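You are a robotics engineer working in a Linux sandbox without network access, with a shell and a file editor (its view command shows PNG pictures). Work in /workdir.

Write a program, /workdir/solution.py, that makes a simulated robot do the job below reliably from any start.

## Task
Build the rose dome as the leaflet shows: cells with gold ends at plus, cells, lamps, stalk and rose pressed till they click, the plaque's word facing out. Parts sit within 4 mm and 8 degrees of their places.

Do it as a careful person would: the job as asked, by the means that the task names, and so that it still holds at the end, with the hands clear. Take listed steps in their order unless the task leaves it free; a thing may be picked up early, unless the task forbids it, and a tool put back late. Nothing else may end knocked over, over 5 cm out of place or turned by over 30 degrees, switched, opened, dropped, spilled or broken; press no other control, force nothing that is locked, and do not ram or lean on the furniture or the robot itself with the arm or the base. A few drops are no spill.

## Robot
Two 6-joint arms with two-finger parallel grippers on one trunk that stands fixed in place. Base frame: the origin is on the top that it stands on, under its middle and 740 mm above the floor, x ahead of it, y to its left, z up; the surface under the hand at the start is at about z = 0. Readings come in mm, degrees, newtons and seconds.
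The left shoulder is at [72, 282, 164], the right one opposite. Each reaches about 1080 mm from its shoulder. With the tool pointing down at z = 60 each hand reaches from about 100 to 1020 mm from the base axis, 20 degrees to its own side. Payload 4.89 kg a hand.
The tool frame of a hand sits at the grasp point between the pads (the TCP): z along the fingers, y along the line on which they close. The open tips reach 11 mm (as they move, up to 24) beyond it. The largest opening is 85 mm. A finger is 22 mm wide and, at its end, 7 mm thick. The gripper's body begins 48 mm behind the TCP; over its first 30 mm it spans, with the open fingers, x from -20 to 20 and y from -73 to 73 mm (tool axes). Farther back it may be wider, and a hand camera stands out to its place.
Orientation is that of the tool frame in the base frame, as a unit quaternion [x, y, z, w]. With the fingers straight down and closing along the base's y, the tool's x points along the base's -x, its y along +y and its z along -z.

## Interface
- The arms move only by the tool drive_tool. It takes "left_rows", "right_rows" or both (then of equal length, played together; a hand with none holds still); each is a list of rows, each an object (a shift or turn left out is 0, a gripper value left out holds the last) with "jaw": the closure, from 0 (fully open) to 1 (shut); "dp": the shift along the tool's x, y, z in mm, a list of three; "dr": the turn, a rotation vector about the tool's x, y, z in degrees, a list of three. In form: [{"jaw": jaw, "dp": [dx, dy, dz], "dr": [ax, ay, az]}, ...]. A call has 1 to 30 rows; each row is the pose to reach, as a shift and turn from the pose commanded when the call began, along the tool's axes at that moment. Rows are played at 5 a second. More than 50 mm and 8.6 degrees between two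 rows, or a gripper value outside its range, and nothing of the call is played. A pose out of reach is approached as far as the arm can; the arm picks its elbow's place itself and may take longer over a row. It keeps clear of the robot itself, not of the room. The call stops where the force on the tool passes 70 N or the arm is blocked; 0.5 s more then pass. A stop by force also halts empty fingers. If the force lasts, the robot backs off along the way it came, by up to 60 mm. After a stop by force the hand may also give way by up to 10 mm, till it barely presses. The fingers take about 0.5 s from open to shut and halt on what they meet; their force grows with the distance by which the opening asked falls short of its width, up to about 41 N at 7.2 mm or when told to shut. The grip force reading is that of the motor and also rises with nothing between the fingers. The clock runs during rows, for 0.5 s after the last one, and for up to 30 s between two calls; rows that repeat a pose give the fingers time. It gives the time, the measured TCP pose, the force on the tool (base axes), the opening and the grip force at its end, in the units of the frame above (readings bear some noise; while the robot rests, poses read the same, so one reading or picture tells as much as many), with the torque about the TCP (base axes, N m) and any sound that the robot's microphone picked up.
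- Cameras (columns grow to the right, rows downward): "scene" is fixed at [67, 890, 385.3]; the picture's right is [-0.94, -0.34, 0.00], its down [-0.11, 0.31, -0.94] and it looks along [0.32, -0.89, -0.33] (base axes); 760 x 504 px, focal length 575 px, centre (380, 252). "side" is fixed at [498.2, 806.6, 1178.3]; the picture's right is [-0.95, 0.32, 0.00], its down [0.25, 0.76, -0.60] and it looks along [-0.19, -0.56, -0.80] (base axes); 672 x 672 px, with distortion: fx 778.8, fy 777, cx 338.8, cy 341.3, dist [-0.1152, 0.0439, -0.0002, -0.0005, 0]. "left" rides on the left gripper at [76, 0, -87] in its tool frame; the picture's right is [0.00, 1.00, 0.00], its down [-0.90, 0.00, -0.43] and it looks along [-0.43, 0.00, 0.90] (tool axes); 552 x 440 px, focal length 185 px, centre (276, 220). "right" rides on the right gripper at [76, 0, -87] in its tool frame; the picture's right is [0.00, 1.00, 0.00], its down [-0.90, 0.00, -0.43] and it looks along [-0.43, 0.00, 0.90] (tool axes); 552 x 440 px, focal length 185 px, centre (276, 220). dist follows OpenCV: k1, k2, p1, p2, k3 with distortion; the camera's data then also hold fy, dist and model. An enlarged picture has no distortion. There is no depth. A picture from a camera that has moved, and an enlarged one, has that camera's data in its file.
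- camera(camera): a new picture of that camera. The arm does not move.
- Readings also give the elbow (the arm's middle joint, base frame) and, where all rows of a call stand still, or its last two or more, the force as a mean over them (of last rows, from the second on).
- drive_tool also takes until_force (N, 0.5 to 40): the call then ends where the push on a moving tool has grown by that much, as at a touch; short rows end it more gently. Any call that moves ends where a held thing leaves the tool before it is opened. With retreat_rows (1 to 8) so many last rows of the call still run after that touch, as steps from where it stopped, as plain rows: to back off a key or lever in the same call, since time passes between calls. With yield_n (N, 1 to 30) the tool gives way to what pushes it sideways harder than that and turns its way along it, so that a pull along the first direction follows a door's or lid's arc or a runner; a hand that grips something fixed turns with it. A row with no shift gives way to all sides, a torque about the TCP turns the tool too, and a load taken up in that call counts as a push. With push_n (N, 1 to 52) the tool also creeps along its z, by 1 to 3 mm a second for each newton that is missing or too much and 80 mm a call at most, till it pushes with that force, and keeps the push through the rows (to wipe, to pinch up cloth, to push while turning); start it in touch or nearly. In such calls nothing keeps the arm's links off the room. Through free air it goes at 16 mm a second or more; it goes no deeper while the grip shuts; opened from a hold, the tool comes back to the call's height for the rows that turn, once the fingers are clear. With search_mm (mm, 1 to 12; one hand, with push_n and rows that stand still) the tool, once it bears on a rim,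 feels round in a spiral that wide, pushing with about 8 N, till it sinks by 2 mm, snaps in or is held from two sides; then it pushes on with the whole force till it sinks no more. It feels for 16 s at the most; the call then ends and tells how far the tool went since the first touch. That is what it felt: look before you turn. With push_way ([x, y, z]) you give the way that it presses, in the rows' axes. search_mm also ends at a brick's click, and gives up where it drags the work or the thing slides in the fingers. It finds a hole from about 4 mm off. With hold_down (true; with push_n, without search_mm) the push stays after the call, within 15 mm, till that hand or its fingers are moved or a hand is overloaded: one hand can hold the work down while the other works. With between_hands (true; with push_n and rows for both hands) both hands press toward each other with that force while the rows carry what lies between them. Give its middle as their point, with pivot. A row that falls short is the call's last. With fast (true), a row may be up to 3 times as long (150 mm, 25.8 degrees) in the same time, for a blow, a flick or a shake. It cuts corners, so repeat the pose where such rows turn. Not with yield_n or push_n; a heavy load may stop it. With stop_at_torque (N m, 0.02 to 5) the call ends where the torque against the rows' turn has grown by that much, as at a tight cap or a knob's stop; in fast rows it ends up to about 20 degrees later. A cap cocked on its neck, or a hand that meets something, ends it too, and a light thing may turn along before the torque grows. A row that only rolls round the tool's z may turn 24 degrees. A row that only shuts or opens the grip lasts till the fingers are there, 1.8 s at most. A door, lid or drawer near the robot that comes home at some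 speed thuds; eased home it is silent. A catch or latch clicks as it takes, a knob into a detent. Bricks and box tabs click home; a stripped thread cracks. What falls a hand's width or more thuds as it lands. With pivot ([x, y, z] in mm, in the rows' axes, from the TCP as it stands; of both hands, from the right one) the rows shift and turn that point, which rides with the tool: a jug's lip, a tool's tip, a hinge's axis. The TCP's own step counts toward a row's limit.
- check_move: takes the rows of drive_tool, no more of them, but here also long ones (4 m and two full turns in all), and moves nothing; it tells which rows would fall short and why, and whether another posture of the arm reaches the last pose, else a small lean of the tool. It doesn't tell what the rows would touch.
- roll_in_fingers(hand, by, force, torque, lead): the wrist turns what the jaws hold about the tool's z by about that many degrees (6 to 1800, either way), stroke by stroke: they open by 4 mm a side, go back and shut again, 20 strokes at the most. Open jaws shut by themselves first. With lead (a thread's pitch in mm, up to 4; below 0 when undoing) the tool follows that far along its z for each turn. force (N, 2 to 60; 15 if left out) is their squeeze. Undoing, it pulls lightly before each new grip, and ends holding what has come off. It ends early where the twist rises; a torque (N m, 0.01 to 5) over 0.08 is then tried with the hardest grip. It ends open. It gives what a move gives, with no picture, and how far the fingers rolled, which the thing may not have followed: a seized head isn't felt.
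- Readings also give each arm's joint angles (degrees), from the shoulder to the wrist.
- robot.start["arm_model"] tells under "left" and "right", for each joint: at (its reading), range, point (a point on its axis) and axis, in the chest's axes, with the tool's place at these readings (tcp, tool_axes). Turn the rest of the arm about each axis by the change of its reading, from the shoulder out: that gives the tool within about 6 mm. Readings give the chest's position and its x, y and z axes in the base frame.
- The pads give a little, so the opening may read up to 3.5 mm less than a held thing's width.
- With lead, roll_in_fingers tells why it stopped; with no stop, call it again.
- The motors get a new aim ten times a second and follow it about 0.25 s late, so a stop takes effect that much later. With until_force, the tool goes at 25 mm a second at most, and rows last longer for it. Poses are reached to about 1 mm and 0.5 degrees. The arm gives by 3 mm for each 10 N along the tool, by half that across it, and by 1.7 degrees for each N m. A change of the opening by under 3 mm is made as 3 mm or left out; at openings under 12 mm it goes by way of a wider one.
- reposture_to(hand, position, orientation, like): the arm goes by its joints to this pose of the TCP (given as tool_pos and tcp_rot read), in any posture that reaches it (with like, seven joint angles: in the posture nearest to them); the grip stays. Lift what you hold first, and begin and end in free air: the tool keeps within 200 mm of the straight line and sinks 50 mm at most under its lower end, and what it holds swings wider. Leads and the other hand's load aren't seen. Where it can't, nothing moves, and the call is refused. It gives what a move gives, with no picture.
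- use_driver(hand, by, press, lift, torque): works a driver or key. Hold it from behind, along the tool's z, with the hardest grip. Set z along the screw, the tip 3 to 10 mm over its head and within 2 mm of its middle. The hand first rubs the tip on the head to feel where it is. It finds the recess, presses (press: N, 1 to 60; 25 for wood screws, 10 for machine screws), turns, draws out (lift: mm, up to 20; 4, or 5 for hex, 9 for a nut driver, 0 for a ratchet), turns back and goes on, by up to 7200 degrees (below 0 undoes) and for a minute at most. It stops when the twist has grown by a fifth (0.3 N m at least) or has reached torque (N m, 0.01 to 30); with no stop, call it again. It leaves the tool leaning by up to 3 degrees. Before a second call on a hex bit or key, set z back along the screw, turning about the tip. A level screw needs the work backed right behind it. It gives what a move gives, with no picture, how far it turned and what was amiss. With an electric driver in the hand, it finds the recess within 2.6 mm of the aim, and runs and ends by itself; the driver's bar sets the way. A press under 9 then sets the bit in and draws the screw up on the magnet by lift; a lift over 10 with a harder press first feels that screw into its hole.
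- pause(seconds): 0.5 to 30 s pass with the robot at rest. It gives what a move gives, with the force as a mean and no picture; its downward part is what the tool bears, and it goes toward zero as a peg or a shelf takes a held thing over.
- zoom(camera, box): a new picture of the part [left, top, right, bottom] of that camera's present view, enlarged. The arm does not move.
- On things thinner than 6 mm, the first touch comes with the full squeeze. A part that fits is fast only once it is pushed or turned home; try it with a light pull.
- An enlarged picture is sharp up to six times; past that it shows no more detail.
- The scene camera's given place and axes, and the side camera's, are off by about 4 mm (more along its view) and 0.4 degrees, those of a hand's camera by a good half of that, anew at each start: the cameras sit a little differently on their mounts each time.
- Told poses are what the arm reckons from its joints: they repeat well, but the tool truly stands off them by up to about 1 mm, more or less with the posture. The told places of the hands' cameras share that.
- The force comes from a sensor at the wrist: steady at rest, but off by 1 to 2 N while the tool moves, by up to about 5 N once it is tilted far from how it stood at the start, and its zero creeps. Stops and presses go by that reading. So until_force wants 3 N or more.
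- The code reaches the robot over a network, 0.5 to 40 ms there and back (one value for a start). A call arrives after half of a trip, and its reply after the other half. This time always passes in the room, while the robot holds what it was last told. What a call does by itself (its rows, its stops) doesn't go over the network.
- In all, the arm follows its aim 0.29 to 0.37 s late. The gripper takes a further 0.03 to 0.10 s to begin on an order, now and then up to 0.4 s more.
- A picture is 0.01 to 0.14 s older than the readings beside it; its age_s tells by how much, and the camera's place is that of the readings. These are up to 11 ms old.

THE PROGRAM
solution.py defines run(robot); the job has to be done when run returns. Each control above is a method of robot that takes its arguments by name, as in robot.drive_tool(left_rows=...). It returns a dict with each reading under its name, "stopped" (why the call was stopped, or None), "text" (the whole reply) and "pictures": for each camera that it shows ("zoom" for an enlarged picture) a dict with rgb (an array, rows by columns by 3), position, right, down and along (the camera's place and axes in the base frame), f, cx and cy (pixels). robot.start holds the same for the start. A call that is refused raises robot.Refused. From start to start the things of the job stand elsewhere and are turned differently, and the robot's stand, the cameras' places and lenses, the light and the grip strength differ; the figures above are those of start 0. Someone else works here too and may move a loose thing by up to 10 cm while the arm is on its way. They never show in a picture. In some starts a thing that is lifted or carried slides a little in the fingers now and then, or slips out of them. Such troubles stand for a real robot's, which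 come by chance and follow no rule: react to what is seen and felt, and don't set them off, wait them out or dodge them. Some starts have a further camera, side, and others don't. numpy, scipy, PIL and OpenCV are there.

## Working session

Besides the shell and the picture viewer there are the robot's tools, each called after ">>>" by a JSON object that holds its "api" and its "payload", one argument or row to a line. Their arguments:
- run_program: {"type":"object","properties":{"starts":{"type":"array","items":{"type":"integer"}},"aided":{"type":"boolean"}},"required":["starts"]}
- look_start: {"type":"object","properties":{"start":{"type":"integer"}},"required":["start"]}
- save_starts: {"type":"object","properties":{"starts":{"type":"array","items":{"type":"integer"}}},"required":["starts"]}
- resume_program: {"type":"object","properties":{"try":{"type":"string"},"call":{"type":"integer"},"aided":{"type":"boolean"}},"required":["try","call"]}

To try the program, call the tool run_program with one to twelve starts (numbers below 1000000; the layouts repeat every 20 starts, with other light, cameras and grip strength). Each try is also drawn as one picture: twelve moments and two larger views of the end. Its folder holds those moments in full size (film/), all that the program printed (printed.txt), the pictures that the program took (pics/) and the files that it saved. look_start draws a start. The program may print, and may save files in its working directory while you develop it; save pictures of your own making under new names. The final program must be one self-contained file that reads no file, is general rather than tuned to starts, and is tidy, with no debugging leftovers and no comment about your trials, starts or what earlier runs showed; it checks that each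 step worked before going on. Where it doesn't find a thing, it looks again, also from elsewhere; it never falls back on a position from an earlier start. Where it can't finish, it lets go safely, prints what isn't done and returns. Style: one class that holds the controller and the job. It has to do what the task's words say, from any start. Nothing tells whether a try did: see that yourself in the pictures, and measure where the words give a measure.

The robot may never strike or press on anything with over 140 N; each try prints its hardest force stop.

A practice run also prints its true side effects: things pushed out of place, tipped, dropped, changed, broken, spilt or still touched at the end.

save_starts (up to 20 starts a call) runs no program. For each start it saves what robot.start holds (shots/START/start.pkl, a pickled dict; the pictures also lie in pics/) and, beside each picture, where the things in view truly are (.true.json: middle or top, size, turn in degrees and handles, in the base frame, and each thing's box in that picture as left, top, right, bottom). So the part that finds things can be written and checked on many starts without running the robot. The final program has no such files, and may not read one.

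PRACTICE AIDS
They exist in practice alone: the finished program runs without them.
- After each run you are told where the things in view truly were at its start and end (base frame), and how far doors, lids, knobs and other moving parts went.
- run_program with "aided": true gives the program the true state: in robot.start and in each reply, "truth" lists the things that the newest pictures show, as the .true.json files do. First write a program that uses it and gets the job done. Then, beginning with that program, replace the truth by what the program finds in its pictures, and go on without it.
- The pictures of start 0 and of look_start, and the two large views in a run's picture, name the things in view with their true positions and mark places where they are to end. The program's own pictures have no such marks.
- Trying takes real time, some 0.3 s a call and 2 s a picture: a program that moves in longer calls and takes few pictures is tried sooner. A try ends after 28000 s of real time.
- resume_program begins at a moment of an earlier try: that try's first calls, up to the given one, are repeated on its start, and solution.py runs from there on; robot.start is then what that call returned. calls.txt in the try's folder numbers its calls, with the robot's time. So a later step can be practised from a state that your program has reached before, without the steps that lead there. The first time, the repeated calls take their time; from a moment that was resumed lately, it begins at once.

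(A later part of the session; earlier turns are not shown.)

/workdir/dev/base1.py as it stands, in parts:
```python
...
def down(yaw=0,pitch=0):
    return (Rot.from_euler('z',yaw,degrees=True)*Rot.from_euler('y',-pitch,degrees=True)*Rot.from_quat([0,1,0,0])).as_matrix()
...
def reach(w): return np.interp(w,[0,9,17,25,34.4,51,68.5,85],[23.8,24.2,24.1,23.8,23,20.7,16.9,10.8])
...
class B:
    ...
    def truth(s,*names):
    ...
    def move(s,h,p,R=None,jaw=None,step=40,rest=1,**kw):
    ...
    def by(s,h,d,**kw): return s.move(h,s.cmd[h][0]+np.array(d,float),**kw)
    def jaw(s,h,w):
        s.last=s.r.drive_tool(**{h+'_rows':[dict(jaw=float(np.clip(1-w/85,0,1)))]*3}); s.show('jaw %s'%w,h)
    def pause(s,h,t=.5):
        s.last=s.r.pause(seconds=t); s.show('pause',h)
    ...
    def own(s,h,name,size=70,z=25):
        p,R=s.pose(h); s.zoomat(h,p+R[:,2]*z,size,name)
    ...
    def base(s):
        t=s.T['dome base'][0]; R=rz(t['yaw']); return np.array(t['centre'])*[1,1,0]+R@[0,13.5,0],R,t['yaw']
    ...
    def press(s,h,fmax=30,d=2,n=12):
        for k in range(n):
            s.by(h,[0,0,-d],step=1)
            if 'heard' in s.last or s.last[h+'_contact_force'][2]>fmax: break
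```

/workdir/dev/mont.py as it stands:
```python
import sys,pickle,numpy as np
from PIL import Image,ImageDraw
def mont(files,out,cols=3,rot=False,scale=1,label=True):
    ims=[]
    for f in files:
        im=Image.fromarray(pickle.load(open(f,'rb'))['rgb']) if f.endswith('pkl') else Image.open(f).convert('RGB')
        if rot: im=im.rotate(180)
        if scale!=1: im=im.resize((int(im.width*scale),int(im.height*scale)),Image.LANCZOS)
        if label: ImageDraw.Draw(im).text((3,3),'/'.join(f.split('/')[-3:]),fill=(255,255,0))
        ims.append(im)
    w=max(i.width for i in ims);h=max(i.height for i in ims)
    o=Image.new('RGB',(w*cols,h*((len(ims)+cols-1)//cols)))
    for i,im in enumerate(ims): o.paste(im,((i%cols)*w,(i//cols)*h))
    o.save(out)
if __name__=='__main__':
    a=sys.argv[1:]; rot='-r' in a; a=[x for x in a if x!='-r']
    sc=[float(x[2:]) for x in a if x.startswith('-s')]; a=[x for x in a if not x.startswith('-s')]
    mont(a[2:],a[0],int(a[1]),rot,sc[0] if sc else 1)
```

```bash
cd /workdir; R=$(ls -d runs/* | tail -1); echo $R; head -16 $R/printed.txt | cut -c1-200 | grep -v '^$'; python3 dev/mont.py pics/m.png 3 -s0.75 $R/*.pkl; tail -2 $R/calls.txt
```

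```text
runs/011_start7
  TRUTH lamp plug [([312.0, 202.0, 15.0], -164.0, 90, [8.0, 22.0]), ([596.0, 302.0, 7.0], 46.0, 90, [0.0, 15.0])]
  TRUTH dome base [([305.0, 2.0, 15.0], 57.0, 0, [0.0, 30.0])]
  TRUTH rose stalk [([329.0, -195.0, 48.0], -90.0, 0, [10.0, 86.0])]
  TRUTH rose leaf collar [([310.0, -313.0, 17.0], -112.0, 0, [8.0, 25.0])]
  TRUTH velvet rose head [([217.0, -189.0, 35.0], 111.0, 0, [8.0, 61.0])]
  TRUTH brass plaque [([249.0, -309.0, 22.0], -90.0, 0, [8.0, 36.0])]
  TRUTH clear dome [([440.0, -249.0, 88.0], -109.0, 0, [8.0, 168.0])]
every row is in reach
move r t102 [306.8 220.5  32.2] err [ 0.3 -0.6 -0.7] 0.2 F [0.8, -2.1, 0.8] w 25.6 0.0  
jaw 0 r t103 [306.8 220.5  32.2] err [ 0.3 -0.6 -0.7] 0.2 F [0.9, -2.4, 1.1] w 14.0 32.0  
  TRUTH lamp plug [([312.0, 203.0, 96.0], -166.0, 90, [89.0, 103.0]), ([596.0, 302.0, 7.0], 46.0, 90, [0.0, 15.0])]
pin now [ 2.99882195e-16  1.28736258e-16 -1.00000000e+00]
move l t115 [359.9 306.1 261.5] err [0. 0. 0.] 0.0 F [1.3, 0.6, 0.2] w 44.6 0.0  {'left hand out of reach, approached as far as the arm can': 'row 5 (row 5: the arm would meet the other arm; short by 
  TRUTH lamp plug [([314.0, 39.0, 50.0], -1.0, 2, [35.0, 64.0]), ([596.0, 302.0, 7.0], 46.0, 90, [0.0, 15.0])]
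S [313.28495259  39.54476742  30.        ]
move r t118 [319.4  56.2  61.2] err [ 0.  -0.1  0. ] 0.2 F [-0.5, -1.8, -0.2] w 14.0 32.0 stopped in row 11 (right hand): TOUCH 
92 140.5 s drive_tool
93 140.6 s camera
```

View /workdir/pics/m.png

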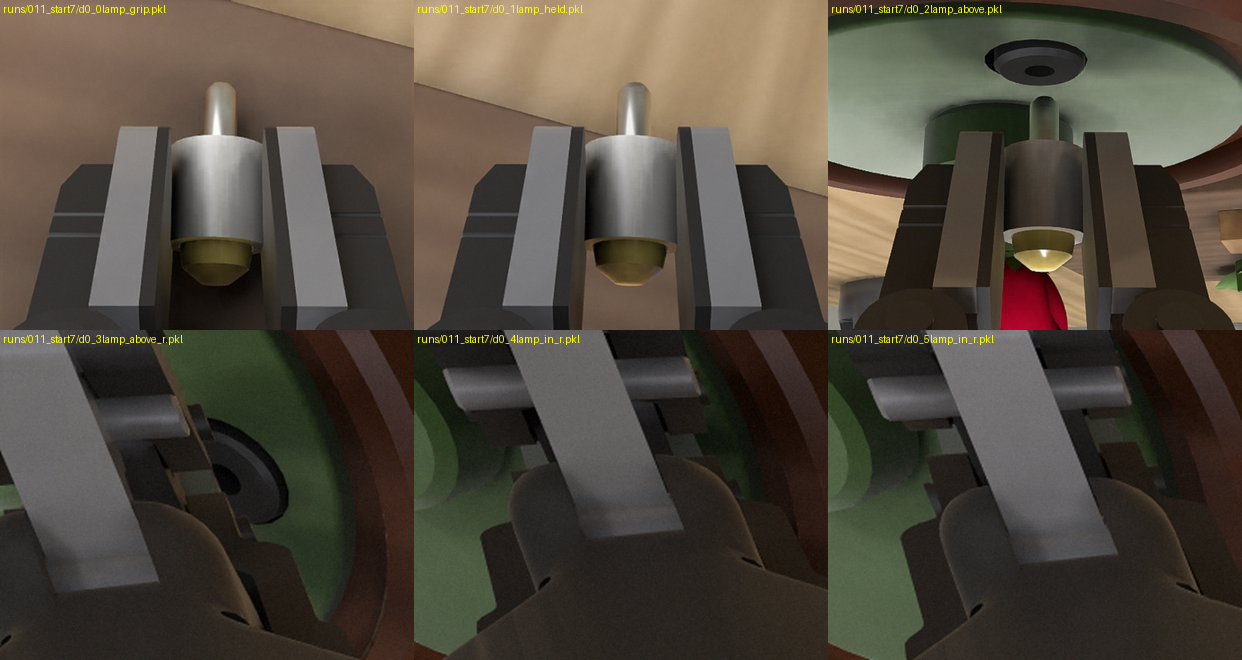

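```bash
cd /workdir; cat dev/base1.py > solution.py; cat >> solution.py <<'E'
def run(robot):
    b=B(robot); h='right'
    b.truth('base'); o,RB,yb=b.base(); o=np.array([293.5,9.6,0])
    def pick(P,tipz,yaw,w,name,size,grip=0):
        b.verbose=False
        b.move(h,[P[0],P[1],200],down(yaw),jaw=1-w/85); b.move(h,[P[0],P[1],tipz+reach(w-10)],step=20); b.verbose=True; b.jaw(h,grip); b.verbose=False
        b.by(h,[0,0,30],step=10); b.move(h,[P[0],P[1],200]); b.own(h,name,size)
    pick([329,-195],35,0,30,'a_stalk',90)
    b.move(h,o+[0,0,200]); b.move(h,o+[0,0,24+25+30+5],rest=3); b.own(h,'b_stalk_above',90); b.verbose=True
    b.move(h,o+[0,0,60],step=1,until_force=4); b.truth('stalk'); b.press(h,30,2,10); b.by(h,[0,0,3]); b.jaw(h,30); b.verbose=False; b.move(h,o+[0,0,200]); b.truth('stalk','base')
    pick([310,-313],13,-112,30,'c_collar',120)
    b.move(h,o+[0,0,200],down(yb-180)); b.move(h,o+[0,0,24+5+96+3],rest=3); b.own(h,'d_collar_above',120); b.verbose=True
    b.move(h,o+[0,0,70],step=3,until_force=4); b.truth('collar'); b.press(h,8,2,10); b.jaw(h,30); b.verbose=False; b.move(h,o+[0,0,200]); b.truth('collar','base'); b.own(h,'e_collar_on',120,110)
    b.move(h,[217,-189,200],down(0),jaw=.1); b.move(h,[217,-189,35+21],step=20); b.verbose=True
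    for w in (54,50,47,44):
        b.jaw(h,w)
        if b.last['right_finger_force']>8: break
    b.verbose=False; b.move(h,[217,-189,200]); b.own(h,'f_rose',90); b.truth('rose h')
    b.move(h,o+[0,0,200]); b.move(h,o+[0,0,21+27+96+5],rest=3); b.own(h,'g_rose_above',110,40); b.verbose=True
    b.move(h,o+[0,0,110],step=1.5,until_force=4); b.truth('rose h'); b.press(h,30,2,14); b.by(h,[0,0,3]); b.jaw(h,70); b.verbose=False; b.move(h,o+[0,0,220]); b.truth('rose h','base'); b.own(h,'h_rose_on',120,100)
    pick([249,-309],24,90,20,'i_plaque',80)
    S=o+RB@[0,-86,0]
    b.move(h,S+[0,0,200],down(yb)); b.move(h,S+[0,0,24+16+18+5],rest=3); b.own(h,'j_plaque_above',100,35); b.verbose=True
    b.move(h,S+[0,0,35],step=1,until_force=4); b.truth('plaque'); b.press(h,10,2,6); b.jaw(h,8); b.verbose=False; b.by(h,[0,0,40]); b.own(h,'k_plaque_in',100,55); b.move(h,S+[0,0,200]); b.truth('plaque','base')
    b.move(h,[380,-100,280],down(0),jaw=.5); b.move(h,[440,-249,280]); b.move(h,[440,-249,200+24]); b.own(h,'l_knob',90,60); b.move(h,[440,-249,150+23.5],step=10); b.verbose=True; b.jaw(h,0); b.by(h,[0,0,150]); b.pause(h); b.truth('clear'); b.own(h,'m_dome',250,100); b.verbose=False
    b.move(h,o+[0,0,323]); b.move(h,o+[0,0,205],step=15); b.own(h,'n_dome_above',200,150); b.verbose=True; b.move(h,o+[0,0,170],step=2,until_force=4); b.jaw(h,45); b.by(h,[0,0,80]); b.truth('clear','base'); b.own(h,'o_dome_on',220,150)
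E
```

```text
(no output)
```

>>> {"api": "resume_program", "payload": {
  "try": "runs/011_start7",
  "call": 93,
  "aided": true
}}

```text
start 7: the program ran to its end; ended at 270 s after 99 calls; force stops 0; side effects: none; picture: runs/012_start7/film.png
truly, at the start (base frame, mm): dome base middle [306.0, 0.0, 15.0], turned 58.0 degrees; moss deck middle [489.0, 360.0, 17.0], turned 158.0 degrees; rose leaf collar middle [310.0, -313.0, 17.0], turned -112.0 degrees; brass plaque middle [249.0, -309.0, 22.0], turned -90.0 degrees; clear dome middle [440.0, -249.0, 88.0], turned -109.0 degrees; battery cell middle [251.0, 335.0, 15.0], turned -90.0 degrees; battery cell middle [251.0, 245.0, 15.0], turned -90.0 degrees; lamp plug middle [312.0, 202.0, 15.0], turned -164.0 degrees; lamp plug middle [512.0, 214.0, 15.0], turned -105.0 degrees; rose stalk middle [329.0, -195.0, 48.0], turned -90.0 degrees; velvet rose head middle [217.0, -189.0, 35.0], turned 111.0 degrees; rose dome leaflet middle [635.0, 5.0, 133.0], turned -90.0 degrees; rose dome parts board middle [360.0, 290.0, 10.0], turned -90.0 degrees; rose dome trimmings board middle [354.0, -270.0, 11.0], turned -90.0 degrees
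truly, at the end (base frame, mm): dome base middle [305.0, 3.0, 15.0], turned 57.0 degrees; moss deck middle [292.0, 10.0, 33.0], turned -123.0 degrees; rose leaf collar middle [293.0, 10.0, 63.0], turned -124.0 degrees; brass plaque middle [250.0, -309.0, 22.0], turned -90.0 degrees; clear dome middle [294.0, 10.0, 104.0], turned -109.0 degrees; lamp plug middle [313.0, 40.0, 35.0], turned -20.0 degrees; lamp plug middle [596.0, 302.0, 7.0], turned 46.0 degrees; rose stalk middle [293.0, 10.0, 58.0], turned -90.0 degrees; velvet rose head middle [293.0, 10.0, 112.0], turned 111.0 degrees; rose dome leaflet middle [635.0, 5.0, 133.0], turned -90.0 degrees; rose dome trimmings board middle [354.0, -270.0, 11.0], turned -90.0 degrees; rose dome parts board middle [360.0, 290.0, 10.0], turned -90.0 degrees
15 [294.1  10.2 137.7] err [0.6 0.6 3.3] 0.3 F [-0.7, -0.4, 5.9] w 49.3 13.6  
move r t216 [294.4  10.1 135.4] err [0.9 0.5 3. ] 0.3 F [-0.7, -0.3, 6.2] w 49.3 13.6  
move r t217 [293.9  10.1 134. ] err [0.4 0.5 3.6] 0.3 F [-0.3, 0.5, 5.6] w 49.3 13.6  {'heard': 'snap'}
move r t218 [294.2   9.4 134. ] err [ 0.7 -0.2  0.6] 0.3 F [-0.6, 1.1, -0.5] w 49.3 13.4  
jaw 70 r t220 [294.2   9.4 133.9] err [ 0.7 -0.2  0.5] 0.3 F [-0.7, 0.5, -0.5] w 69.8 0.0  
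  TRUTH velvet rose head [([294.0, 9.0, 112.0], 111.0, 0, [85.0, 139.0])]
  TRUTH dome base [([306.0, 2.0, 15.0], 57.0, 0, [0.0, 30.0])]
move r t227 [ 249.2 -308.9   57.3] err [0. 0. 0.] 0.0 F [-0.2, -0.2, -0.6] w 20.5 0.0  {'right hand out of reach, approached as far as the arm can': "row 8 (row 8: the arm would meet the robot's body; short by 8.0 mm and 0.0 degrees)"}
jaw 0 r t228 [ 249.1 -308.9   57. ] err [-0.1  0.  -0.3] 0.0 F [-0.7, 0.1, -0.1] w 2.2 25.3  
move r t230 [ 248.6 -308.7   87.3] err [0. 0. 0.] 0.0 F [0.0, 0.3, -0.7] w 0.0 23.2 stopped in row 5 (right hand): the held thing left the tool; the commanded pose is now the measured one 
move r t241 [366.1 -37.4  39.6] err [ 0.5 -0.2  0. ] 0.2 F [0.7, 0.3, 0.7] w 0.0 23.8 stopped in row 26 (right hand): TOUCH 
  TRUTH brass plaque [([250.0, -309.0, 22.0], -90.0, 3, [8.0, 36.0])]
move r t242 [366.1 -37.4  39.5] err [ 0.5 -0.2  1.9] 0.2 F [-0.4, -0.8, 5.6] w 0.0 22.1  
move r t244 [366.1 -37.4  39.5] err [ 0.5 -0.2  3.9] 0.2 F [-2.1, -1.8, 11.1] w 0.0 22.0  
jaw 8 r t245 [366.6 -37.6  40.1] err [ 1.  -0.4  4.5] 0.2 F [2.0, -1.9, 1.1] w 7.6 0.1  
  TRUTH brass plaque [([250.0, -309.0, 22.0], -90.0, 3, [8.0, 36.0])]
  TRUTH dome base [([305.0, 3.0, 15.0], 57.0, 0, [0.0, 30.0])]
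jaw 0 r t257 [ 439.9 -249.4  173.8] err [-0.1 -0.4  0.3] 0.3 F [0.0, 0.0, 0.0] w 21.6 31.6  
move r t259 [ 439.5 -249.5  323.4] err [-0.5 -0.5 -0.1] 0.3 F [0.3, -0.4, -2.4] w 21.6 31.7  
pause r t260 [ 439.6 -249.4  323.4] err [-0.4 -0.4 -0.1] 0.3 F [0.4, -0.3, -2.6] w 21.6 31.6  
  TRUTH clear dome [([440.0, -250.0, 238.0], -109.0, 0, [158.0, 318.0])]
move r t267 [293.4   9.6 190.1] err [-0.1  0.   0. ] 0.3 F [0.8, -0.5, 0.2] w 21.6 32.2 stopped in row 10 (right hand): TOUCH 
jaw 45 r t269 [293.4   9.6 190.1] err [-0.1  0.   0. ] 0.3 F [0.8, -0.3, 0.1] w 44.6 0.2  
move r t270 [293.5   9.8 270.1] err [0.  0.2 0. ] 0.3 F [0.0, 0.6, -0.3] w 44.6 0.1  
  TRUTH clear dome [([294.0, 10.0, 104.0], -109.0, 0, [24.0, 184.0])]
  TRUTH dome base [([305.0, 3.0, 15.0], 57.0, 0, [0.0, 30.0])]
```

```bash
cd /workdir; R=$(ls -d runs/* | tail -1); echo $R; head -n -22 $R/printed.txt | cut -c1-160 | grep -v '^$'; python3 dev/mont.py pics/m.png 5 -s0.75 $R/*.pkl; tail -1 $R/calls.txt
```

```text
runs/012_start7
  TRUTH dome base [([306.0, 2.0, 15.0], 57.0, 0, [0.0, 30.0])]
jaw 0 r t146 [ 328.5 -194.9   58.9] err [-0.5  0.1 -0.1] 0.3 F [-0.4, -0.5, 0.2] w 13.0 31.5  
move r t155 [293.6   9.3  76.7] err [ 0.1 -0.3  0. ] 0.3 F [-0.3, -0.6, 0.1] w 13.0 32.0 stopped in row 10 (right hand): TOUCH 
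  TRUTH rose stalk [([294.0, 10.0, 66.0], -90.0, 0, [28.0, 104.0])]
move r t156 [293.6   9.4  76.3] err [ 0.1 -0.2  1.6] 0.3 F [-1.3, -1.3, 4.8] w 13.0 32.0  
move r t158 [293.8   9.5  75.3] err [ 0.3 -0.1  2.6] 0.3 F [-1.7, -1.4, 7.2] w 13.0 31.0  
move r t159 [293.5   9.4  74.1] err [ 0.  -0.2  3.4] 0.3 F [-2.2, -2.0, 8.2] w 13.0 32.2  
move r t160 [293.4   9.5  73.3] err [-0.1 -0.1  4.6] 0.3 F [-2.6, -2.8, 11.4] w 13.0 32.0  
move r t161 [293.6   9.6  72.8] err [0.1 0.  6.1] 0.3 F [-2.8, -3.3, 14.5] w 13.0 32.0  
move r t162 [294.1   9.8  72. ] err [0.6 0.2 7.3] 0.1 F [-1.3, -2.9, 17.3] w 13.0 32.1  
move r t164 [294.1   9.9  68.5] err [0.6 0.3 5.8] 0.2 F [-1.1, -2.6, 15.1] w 13.0 31.5  {'heard': 'snap'}
move r t165 [294.1   9.9  68.5] err [0.6 0.3 2.8] 0.3 F [0.1, -0.9, 7.1] w 13.0 32.2  
jaw 30 r t166 [294.1   9.9  68.5] err [0.6 0.3 2.8] 0.3 F [-0.9, -0.1, 0.3] w 29.5 0.0  
  TRUTH rose stalk [([295.0, 10.0, 58.0], -90.0, 2, [20.0, 96.0])]
  TRUTH dome base [([306.0, 2.0, 15.0], 57.0, 0, [0.0, 30.0])]
jaw 0 r t176 [ 309.8 -312.3   37.2] err [-0.2  0.7  0.2] 0.1 F [-0.3, -0.7, 1.1] w 13.0 31.6  
move r t187 [294.    9.9  83.9] err [0.5 0.3 0. ] 0.4 F [0.5, 0.2, 1.1] w 13.0 31.8 stopped in row 17 (right hand): TOUCH 
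  TRUTH rose leaf collar [([294.0, 10.0, 63.0], -123.0, 1, [54.0, 72.0])]
move r t188 [294.    9.9  83.9] err [0.5 0.3 2. ] 0.4 F [-0.4, -0.9, 6.1] w 13.0 31.9  
move r t190 [294.1  10.   83.9] err [0.6 0.4 4. ] 0.5 F [-1.2, -1.8, 11.4] w 13.0 32.4  
jaw 30 r t191 [294.   10.   83.9] err [0.5 0.4 4. ] 0.4 F [0.7, 0.0, 0.5] w 29.9 0.1  
  TRUTH rose leaf collar [([295.0, 10.0, 63.0], -123.0, 1, [54.0, 72.0])]
  TRUTH dome base [([306.0, 2.0, 15.0], 57.0, 0, [0.0, 30.0])]
jaw 54 r t201 [ 217.2 -188.5   56.2] err [0.2 0.5 0.2] 0.3 F [-0.3, -0.3, -0.1] w 54.4 0.0  
jaw 50 r t202 [ 217.2 -188.6   56.1] err [0.2 0.4 0.1] 0.3 F [-0.3, -0.4, -0.2] w 50.4 0.0  
jaw 47 r t204 [ 217.1 -188.5   56.9] err [0.1 0.5 0.9] 0.3 F [-0.9, 0.2, -0.4] w 49.3 3.6  
jaw 44 r t205 [ 217.1 -188.5   56.9] err [0.1 0.5 0.9] 0.3 F [-0.8, 0.3, -0.6] w 49.3 13.4  
  TRUTH velvet rose head [([218.0, -189.0, 179.0], 111.0, 0, [152.0, 205.0])]
move r t212 [293.8   9.9 138.4] err [0.3 0.3 0. ] 0.3 F [-0.7, -0.1, -0.6] w 49.3 14.1 stopped in row 9 (right hand): TOUCH 
  TRUTH velvet rose head [([294.0, 10.0, 116.0], 111.0, 0, [90.0, 143.0])]
move r t214 [293.9  10.  138.4] err [0.4 0.4 2. ] 0.3 F [-1.1, -0.7, 2.5] w 49.3 13.0  
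move r t215 [294.1  10.2 137.7] err [0.6 0.6 3.3] 0.3 F [-0.7, -0.4, 5.9] w 49.3 13.6  
move r t216 [294.4  10.1 135.4] err [0.9 0.5 3. ] 0.3 F [-0.7, -0.3, 6.2] w 49.3 13.6  
move r t217 [293.9  10.1 134. ] err [0.4 0.5 3.6] 0.3 F [-0.3, 0.5, 5.6] w 49.3 13.6  {'heard': 'snap'}
move r t218 [294.2   9.4 134. ] err [ 0.7 -0.2  0.6] 0.3 F [-0.6, 1.1, -0.5] w 49.3 13.4  
192 270.1 s zoom
```

View /workdir/pics/m.png

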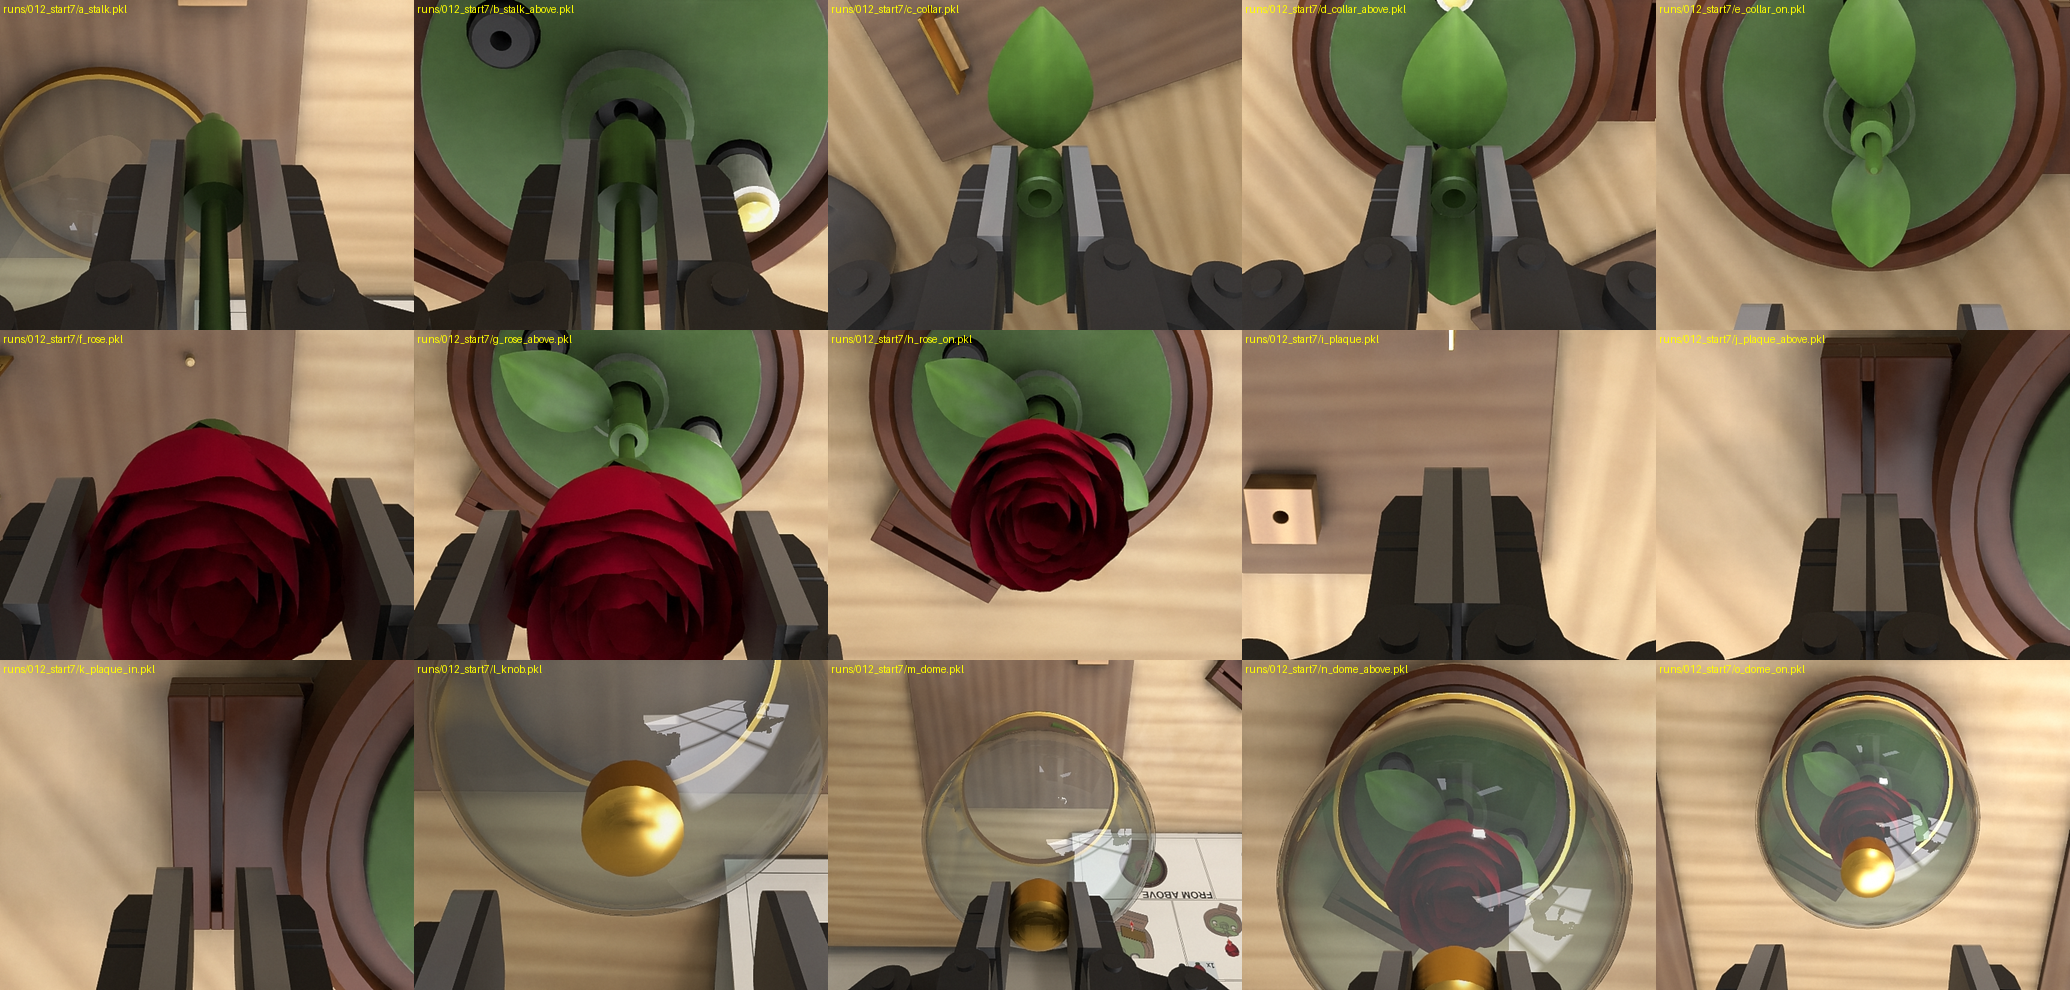

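```bash
cd /workdir; ls; ls dev runs; cat dev/base1.py; cat dev/geo.py; cat dev/mont.py
```

```text
dev
pics
runs
shots
solution.py
start0
tools_dump.py
dev:
base0.py
base1.py
geo.py
mont.py
t.py

runs:
002_start0
003_start0
004_start4
005_start0
006_start0
007_start0
008_start0
009_start7
010_start7
011_start7
012_start7
import numpy as np, cv2, pickle, time
from scipy.spatial.transform import Rotation as Rot
CAM_P=np.array([76.,0,-87]); CAM_R=np.array([[0,1,0],[-0.9026,0,-0.4305],[-0.4305,0,0.9026]]).T
Z=np.array([0,0,1.])
def down(yaw=0,pitch=0):
    return (Rot.from_euler('z',yaw,degrees=True)*Rot.from_euler('y',-pitch,degrees=True)*Rot.from_quat([0,1,0,0])).as_matrix()
def rz(a): return Rot.from_euler('z',a,degrees=True).as_matrix()
def reach(w): return np.interp(w,[0,9,17,25,34.4,51,68.5,85],[23.8,24.2,24.1,23.8,23,20.7,16.9,10.8])
def wrap(a,m=360): return (a+m/2)%m-m/2
class B:
    def __init__(s,robot):
        s.r=robot; s.verbose=False; s.last=robot.start; s.cmd={h:s.pose(h) for h in ('left','right')}; s.T={}; s.note(robot.start)
    def note(s,rep):
        names={}
        for t in rep.get('truth',[]): names.setdefault(t['name'],[]).append(t)
        s.T.update(names)
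    def truth(s,*names):
        for c in ('left','right','side','scene'):
            try: rep=s.r.camera(camera=c)
            except Exception: continue
            s.note(rep)
            if all(any(n in t['name'] for t in rep['truth']) for n in names): break
        for n in names:
            for k,v in s.T.items():
                if n in k: print('  TRUTH',k,[(t['centre'],t['yaw'],t['tilt'],t['foot_top_z']) for t in v])
    def pose(s,h):
        return np.array(s.last[h+'_tool_pos']),Rot.from_quat(s.last[h+'_tcp_rot']).as_matrix()
    def show(s,t,h):
        L=s.last; q,Q=s.pose(h); p,R=s.cmd[h]
        extra={k:v for k,v in L.items() if not k.startswith(('left_','right_','chest','left j','right j','stop')) and k not in('text','pictures','time','truth','stopped')}
        if not s.verbose and not extra and not L['stopped']: return
        print(t,h[0],'t%.0f'%L['time'],q,'err',np.round(q-p,1),'%.1f'%np.degrees(Rot.from_matrix(Q.T@R).magnitude()),'F',L[h+'_contact_force'],'w',L[h+'_width'],L[h+'_finger_force'],(L['stopped'] or '').replace('the force on the tool changed by as much as was asked; the commanded pose now lies on the row\'s line, as far along as the tool got','TOUCH')[:150],extra or '')
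    def move(s,h,p,R=None,jaw=None,step=40,rest=1,**kw):
        p0,R0=s.cmd[h]
        if R is None: R=R0
        p=np.array(p,float)
        dp=R0.T@(p-p0); dr=Rot.from_matrix(R0.T@R).as_rotvec(degrees=True)
        n=int(max(1,np.ceil(np.linalg.norm(dp)/step),np.ceil(np.linalg.norm(dr)/8)))
        if n+rest>30:
            s.move(h,(p0+p)/2,R0@Rot.from_rotvec(dr/2,degrees=True).as_matrix(),jaw,step,0,**kw)
            if s.last['stopped']: return s.last
            return s.move(h,p,R,jaw,step,rest,**kw)
        rows=[dict(dp=list(dp*(i+1)/n),dr=list(dr*(i+1)/n)) for i in range(n)]
        rows+=[dict(rows[-1]) for _ in range(rest)]
        if jaw is not None:
            for r in rows: r['jaw']=float(jaw)
        s.last=s.r.drive_tool(**{h+'_rows':rows},**kw)
        s.cmd[h]=(p,R)
        if s.last['stopped'] or 'push_n' in kw or 'out of reach' in s.last['text']:
            q,Q=s.pose(h)
            if 'lies on the row' in (s.last['stopped'] or ''):
                d=p-p0; t=(q-p0)@d/(d@d); s.cmd[h]=(p0+t*d,R0@Rot.from_rotvec(dr*t,degrees=True).as_matrix())
            else: s.cmd[h]=(q,Q)
        s.show('move',h)
        return s.last
    def by(s,h,d,**kw): return s.move(h,s.cmd[h][0]+np.array(d,float),**kw)
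    def jaw(s,h,w):
        s.last=s.r.drive_tool(**{h+'_rows':[dict(jaw=float(np.clip(1-w/85,0,1)))]*3}); s.show('jaw %s'%w,h)
    def pause(s,h,t=.5):
        s.last=s.r.pause(seconds=t); s.show('pause',h)
    def campose(s,h,c,R):
        return s.move(h,np.array(c)-R@CAM_P,R)
    def save(s,name,pic):
        pickle.dump(pic,open(f'{name}.pkl','wb'))
    def zoomat(s,h,P,size,name):
        p,R=s.pose(h); d=(R@CAM_R).T@(np.array(P)-p-R@CAM_P)
        u=276+185*d[0]/d[2]; v=220+185*d[1]/d[2]; w=185*size/d[2]/2
        rep=s.r.zoom(camera=h,box=[int(max(0,u-w)),int(max(0,v-w*.8)),int(min(552,u+w)),int(min(440,v+w*.8))]); s.note(rep)
        s.save(name,rep['pictures']['zoom'])
    def own(s,h,name,size=70,z=25):
        p,R=s.pose(h); s.zoomat(h,p+R[:,2]*z,size,name)
    def look(b,h,P,dist,elev,az):
        R=down(az,64.5-elev); b.campose(h,np.array(P)-R@CAM_R[:,2]*dist,R)
    def base(s):
        t=s.T['dome base'][0]; R=rz(t['yaw']); return np.array(t['centre'])*[1,1,0]+R@[0,13.5,0],R,t['yaw']
    def check(s,h,poses):
        p0,R0=s.cmd[h]
        rows=[dict(dp=list(R0.T@(np.array(p)-p0)),dr=list(Rot.from_matrix(R0.T@R).as_rotvec(degrees=True))) for p,R in poses]
        return s.r.check_move(**{h+'_rows':rows})['text']
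    def press(s,h,fmax=30,d=2,n=12):
        for k in range(n):
            s.by(h,[0,0,-d],step=1)
            if 'heard' in s.last or s.last[h+'_contact_force'][2]>fmax: break
import numpy as np,cv2,pickle
def load(f): return pickle.load(open(f,'rb'))
def proj(pic,P):
    d=np.asarray(P,float)-pic['position']; z=d@pic['along']
    return np.stack([pic['cx']+pic['f']*(d@pic['right'])/z,pic['cy']+pic['f']*(d@pic['down'])/z],-1)
def ray(pic,uv):
    uv=np.asarray(uv,float)
    d=pic['along']+((uv[...,0:1]-pic['cx'])*pic['right']+(uv[...,1:2]-pic['cy'])*pic['down'])/pic['f']
    return d/np.linalg.norm(d,axis=-1,keepdims=True)
def onz(pic,uv,z):
    d=ray(pic,uv); return pic['position']+d*((z-pic['position'][2])/d[...,2:3])
def tri(obs):
    A=np.zeros((3,3));b=np.zeros(3)
    for pic,uv in obs:
        d=ray(pic,uv);M=np.eye(3)-np.outer(d,d);A+=M;b+=M@pic['position']
    return np.linalg.solve(A,b)
def rect(pic,o,ex,ey,hw,hh,s,grid=10):
    xs=np.arange(-hw*s,hw*s+1)/s; ys=-np.arange(-hh*s,hh*s+1)/s
    P=np.array(o,float)+xs[None,:,None]*np.array(ex,float)+ys[:,None,None]*np.array(ey,float)
    uv=proj(pic,P).astype(np.float32)-0.5
    im=cv2.remap(pic['rgb'],uv[...,0],uv[...,1],cv2.INTER_CUBIC)
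    if grid:
        ov=im.copy()
        for g in range(-(hw//grid)*grid,hw+1,grid):
            cv2.line(ov,(int((g+hw)*s),0),(int((g+hw)*s),im.shape[0]),(0,255,255),1)
            cv2.putText(im,str(g),(int((g+hw)*s)+2,12),0,.4,(255,255,0));cv2.putText(ov,str(g),(int((g+hw)*s)+2,12),0,.4,(255,255,0))
        for g in range(-(hh//grid)*grid,hh+1,grid):
            cv2.line(ov,(0,int((hh-g)*s)),(im.shape[1],int((hh-g)*s)),(0,255,255),1)
            cv2.putText(im,str(g),(2,int((hh-g)*s)-2),0,.4,(255,255,0));cv2.putText(ov,str(g),(2,int((hh-g)*s)-2),0,.4,(255,255,0))
        im=cv2.addWeighted(im,.65,ov,.35,0)
    return im
def save(f,im): cv2.imwrite(f,im[...,::-1])
import sys,pickle,numpy as np
from PIL import Image,ImageDraw
def mont(files,out,cols=3,rot=False,scale=1,label=True):
    ims=[]
    for f in files:
        im=Image.fromarray(pickle.load(open(f,'rb'))['rgb']) if f.endswith('pkl') else Image.open(f).convert('RGB')
        if rot: im=im.rotate(180)
        if scale!=1: im=im.resize((int(im.width*scale),int(im.height*scale)),Image.LANCZOS)
        if label: ImageDraw.Draw(im).text((3,3),'/'.join(f.split('/')[-3:]),fill=(255,255,0))
        ims.append(im)
    w=max(i.width for i in ims);h=max(i.height for i in ims)
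    o=Image.new('RGB',(w*cols,h*((len(ims)+cols-1)//cols)))
    for i,im in enumerate(ims): o.paste(im,((i%cols)*w,(i//cols)*h))
    o.save(out)
if __name__=='__main__':
    a=sys.argv[1:]; rot='-r' in a; a=[x for x in a if x!='-r']
    sc=[float(x[2:]) for x in a if x.startswith('-s')]; a=[x for x in a if not x.startswith('-s')]
    mont(a[2:],a[0],int(a[1]),rot,sc[0] if sc else 1)
```

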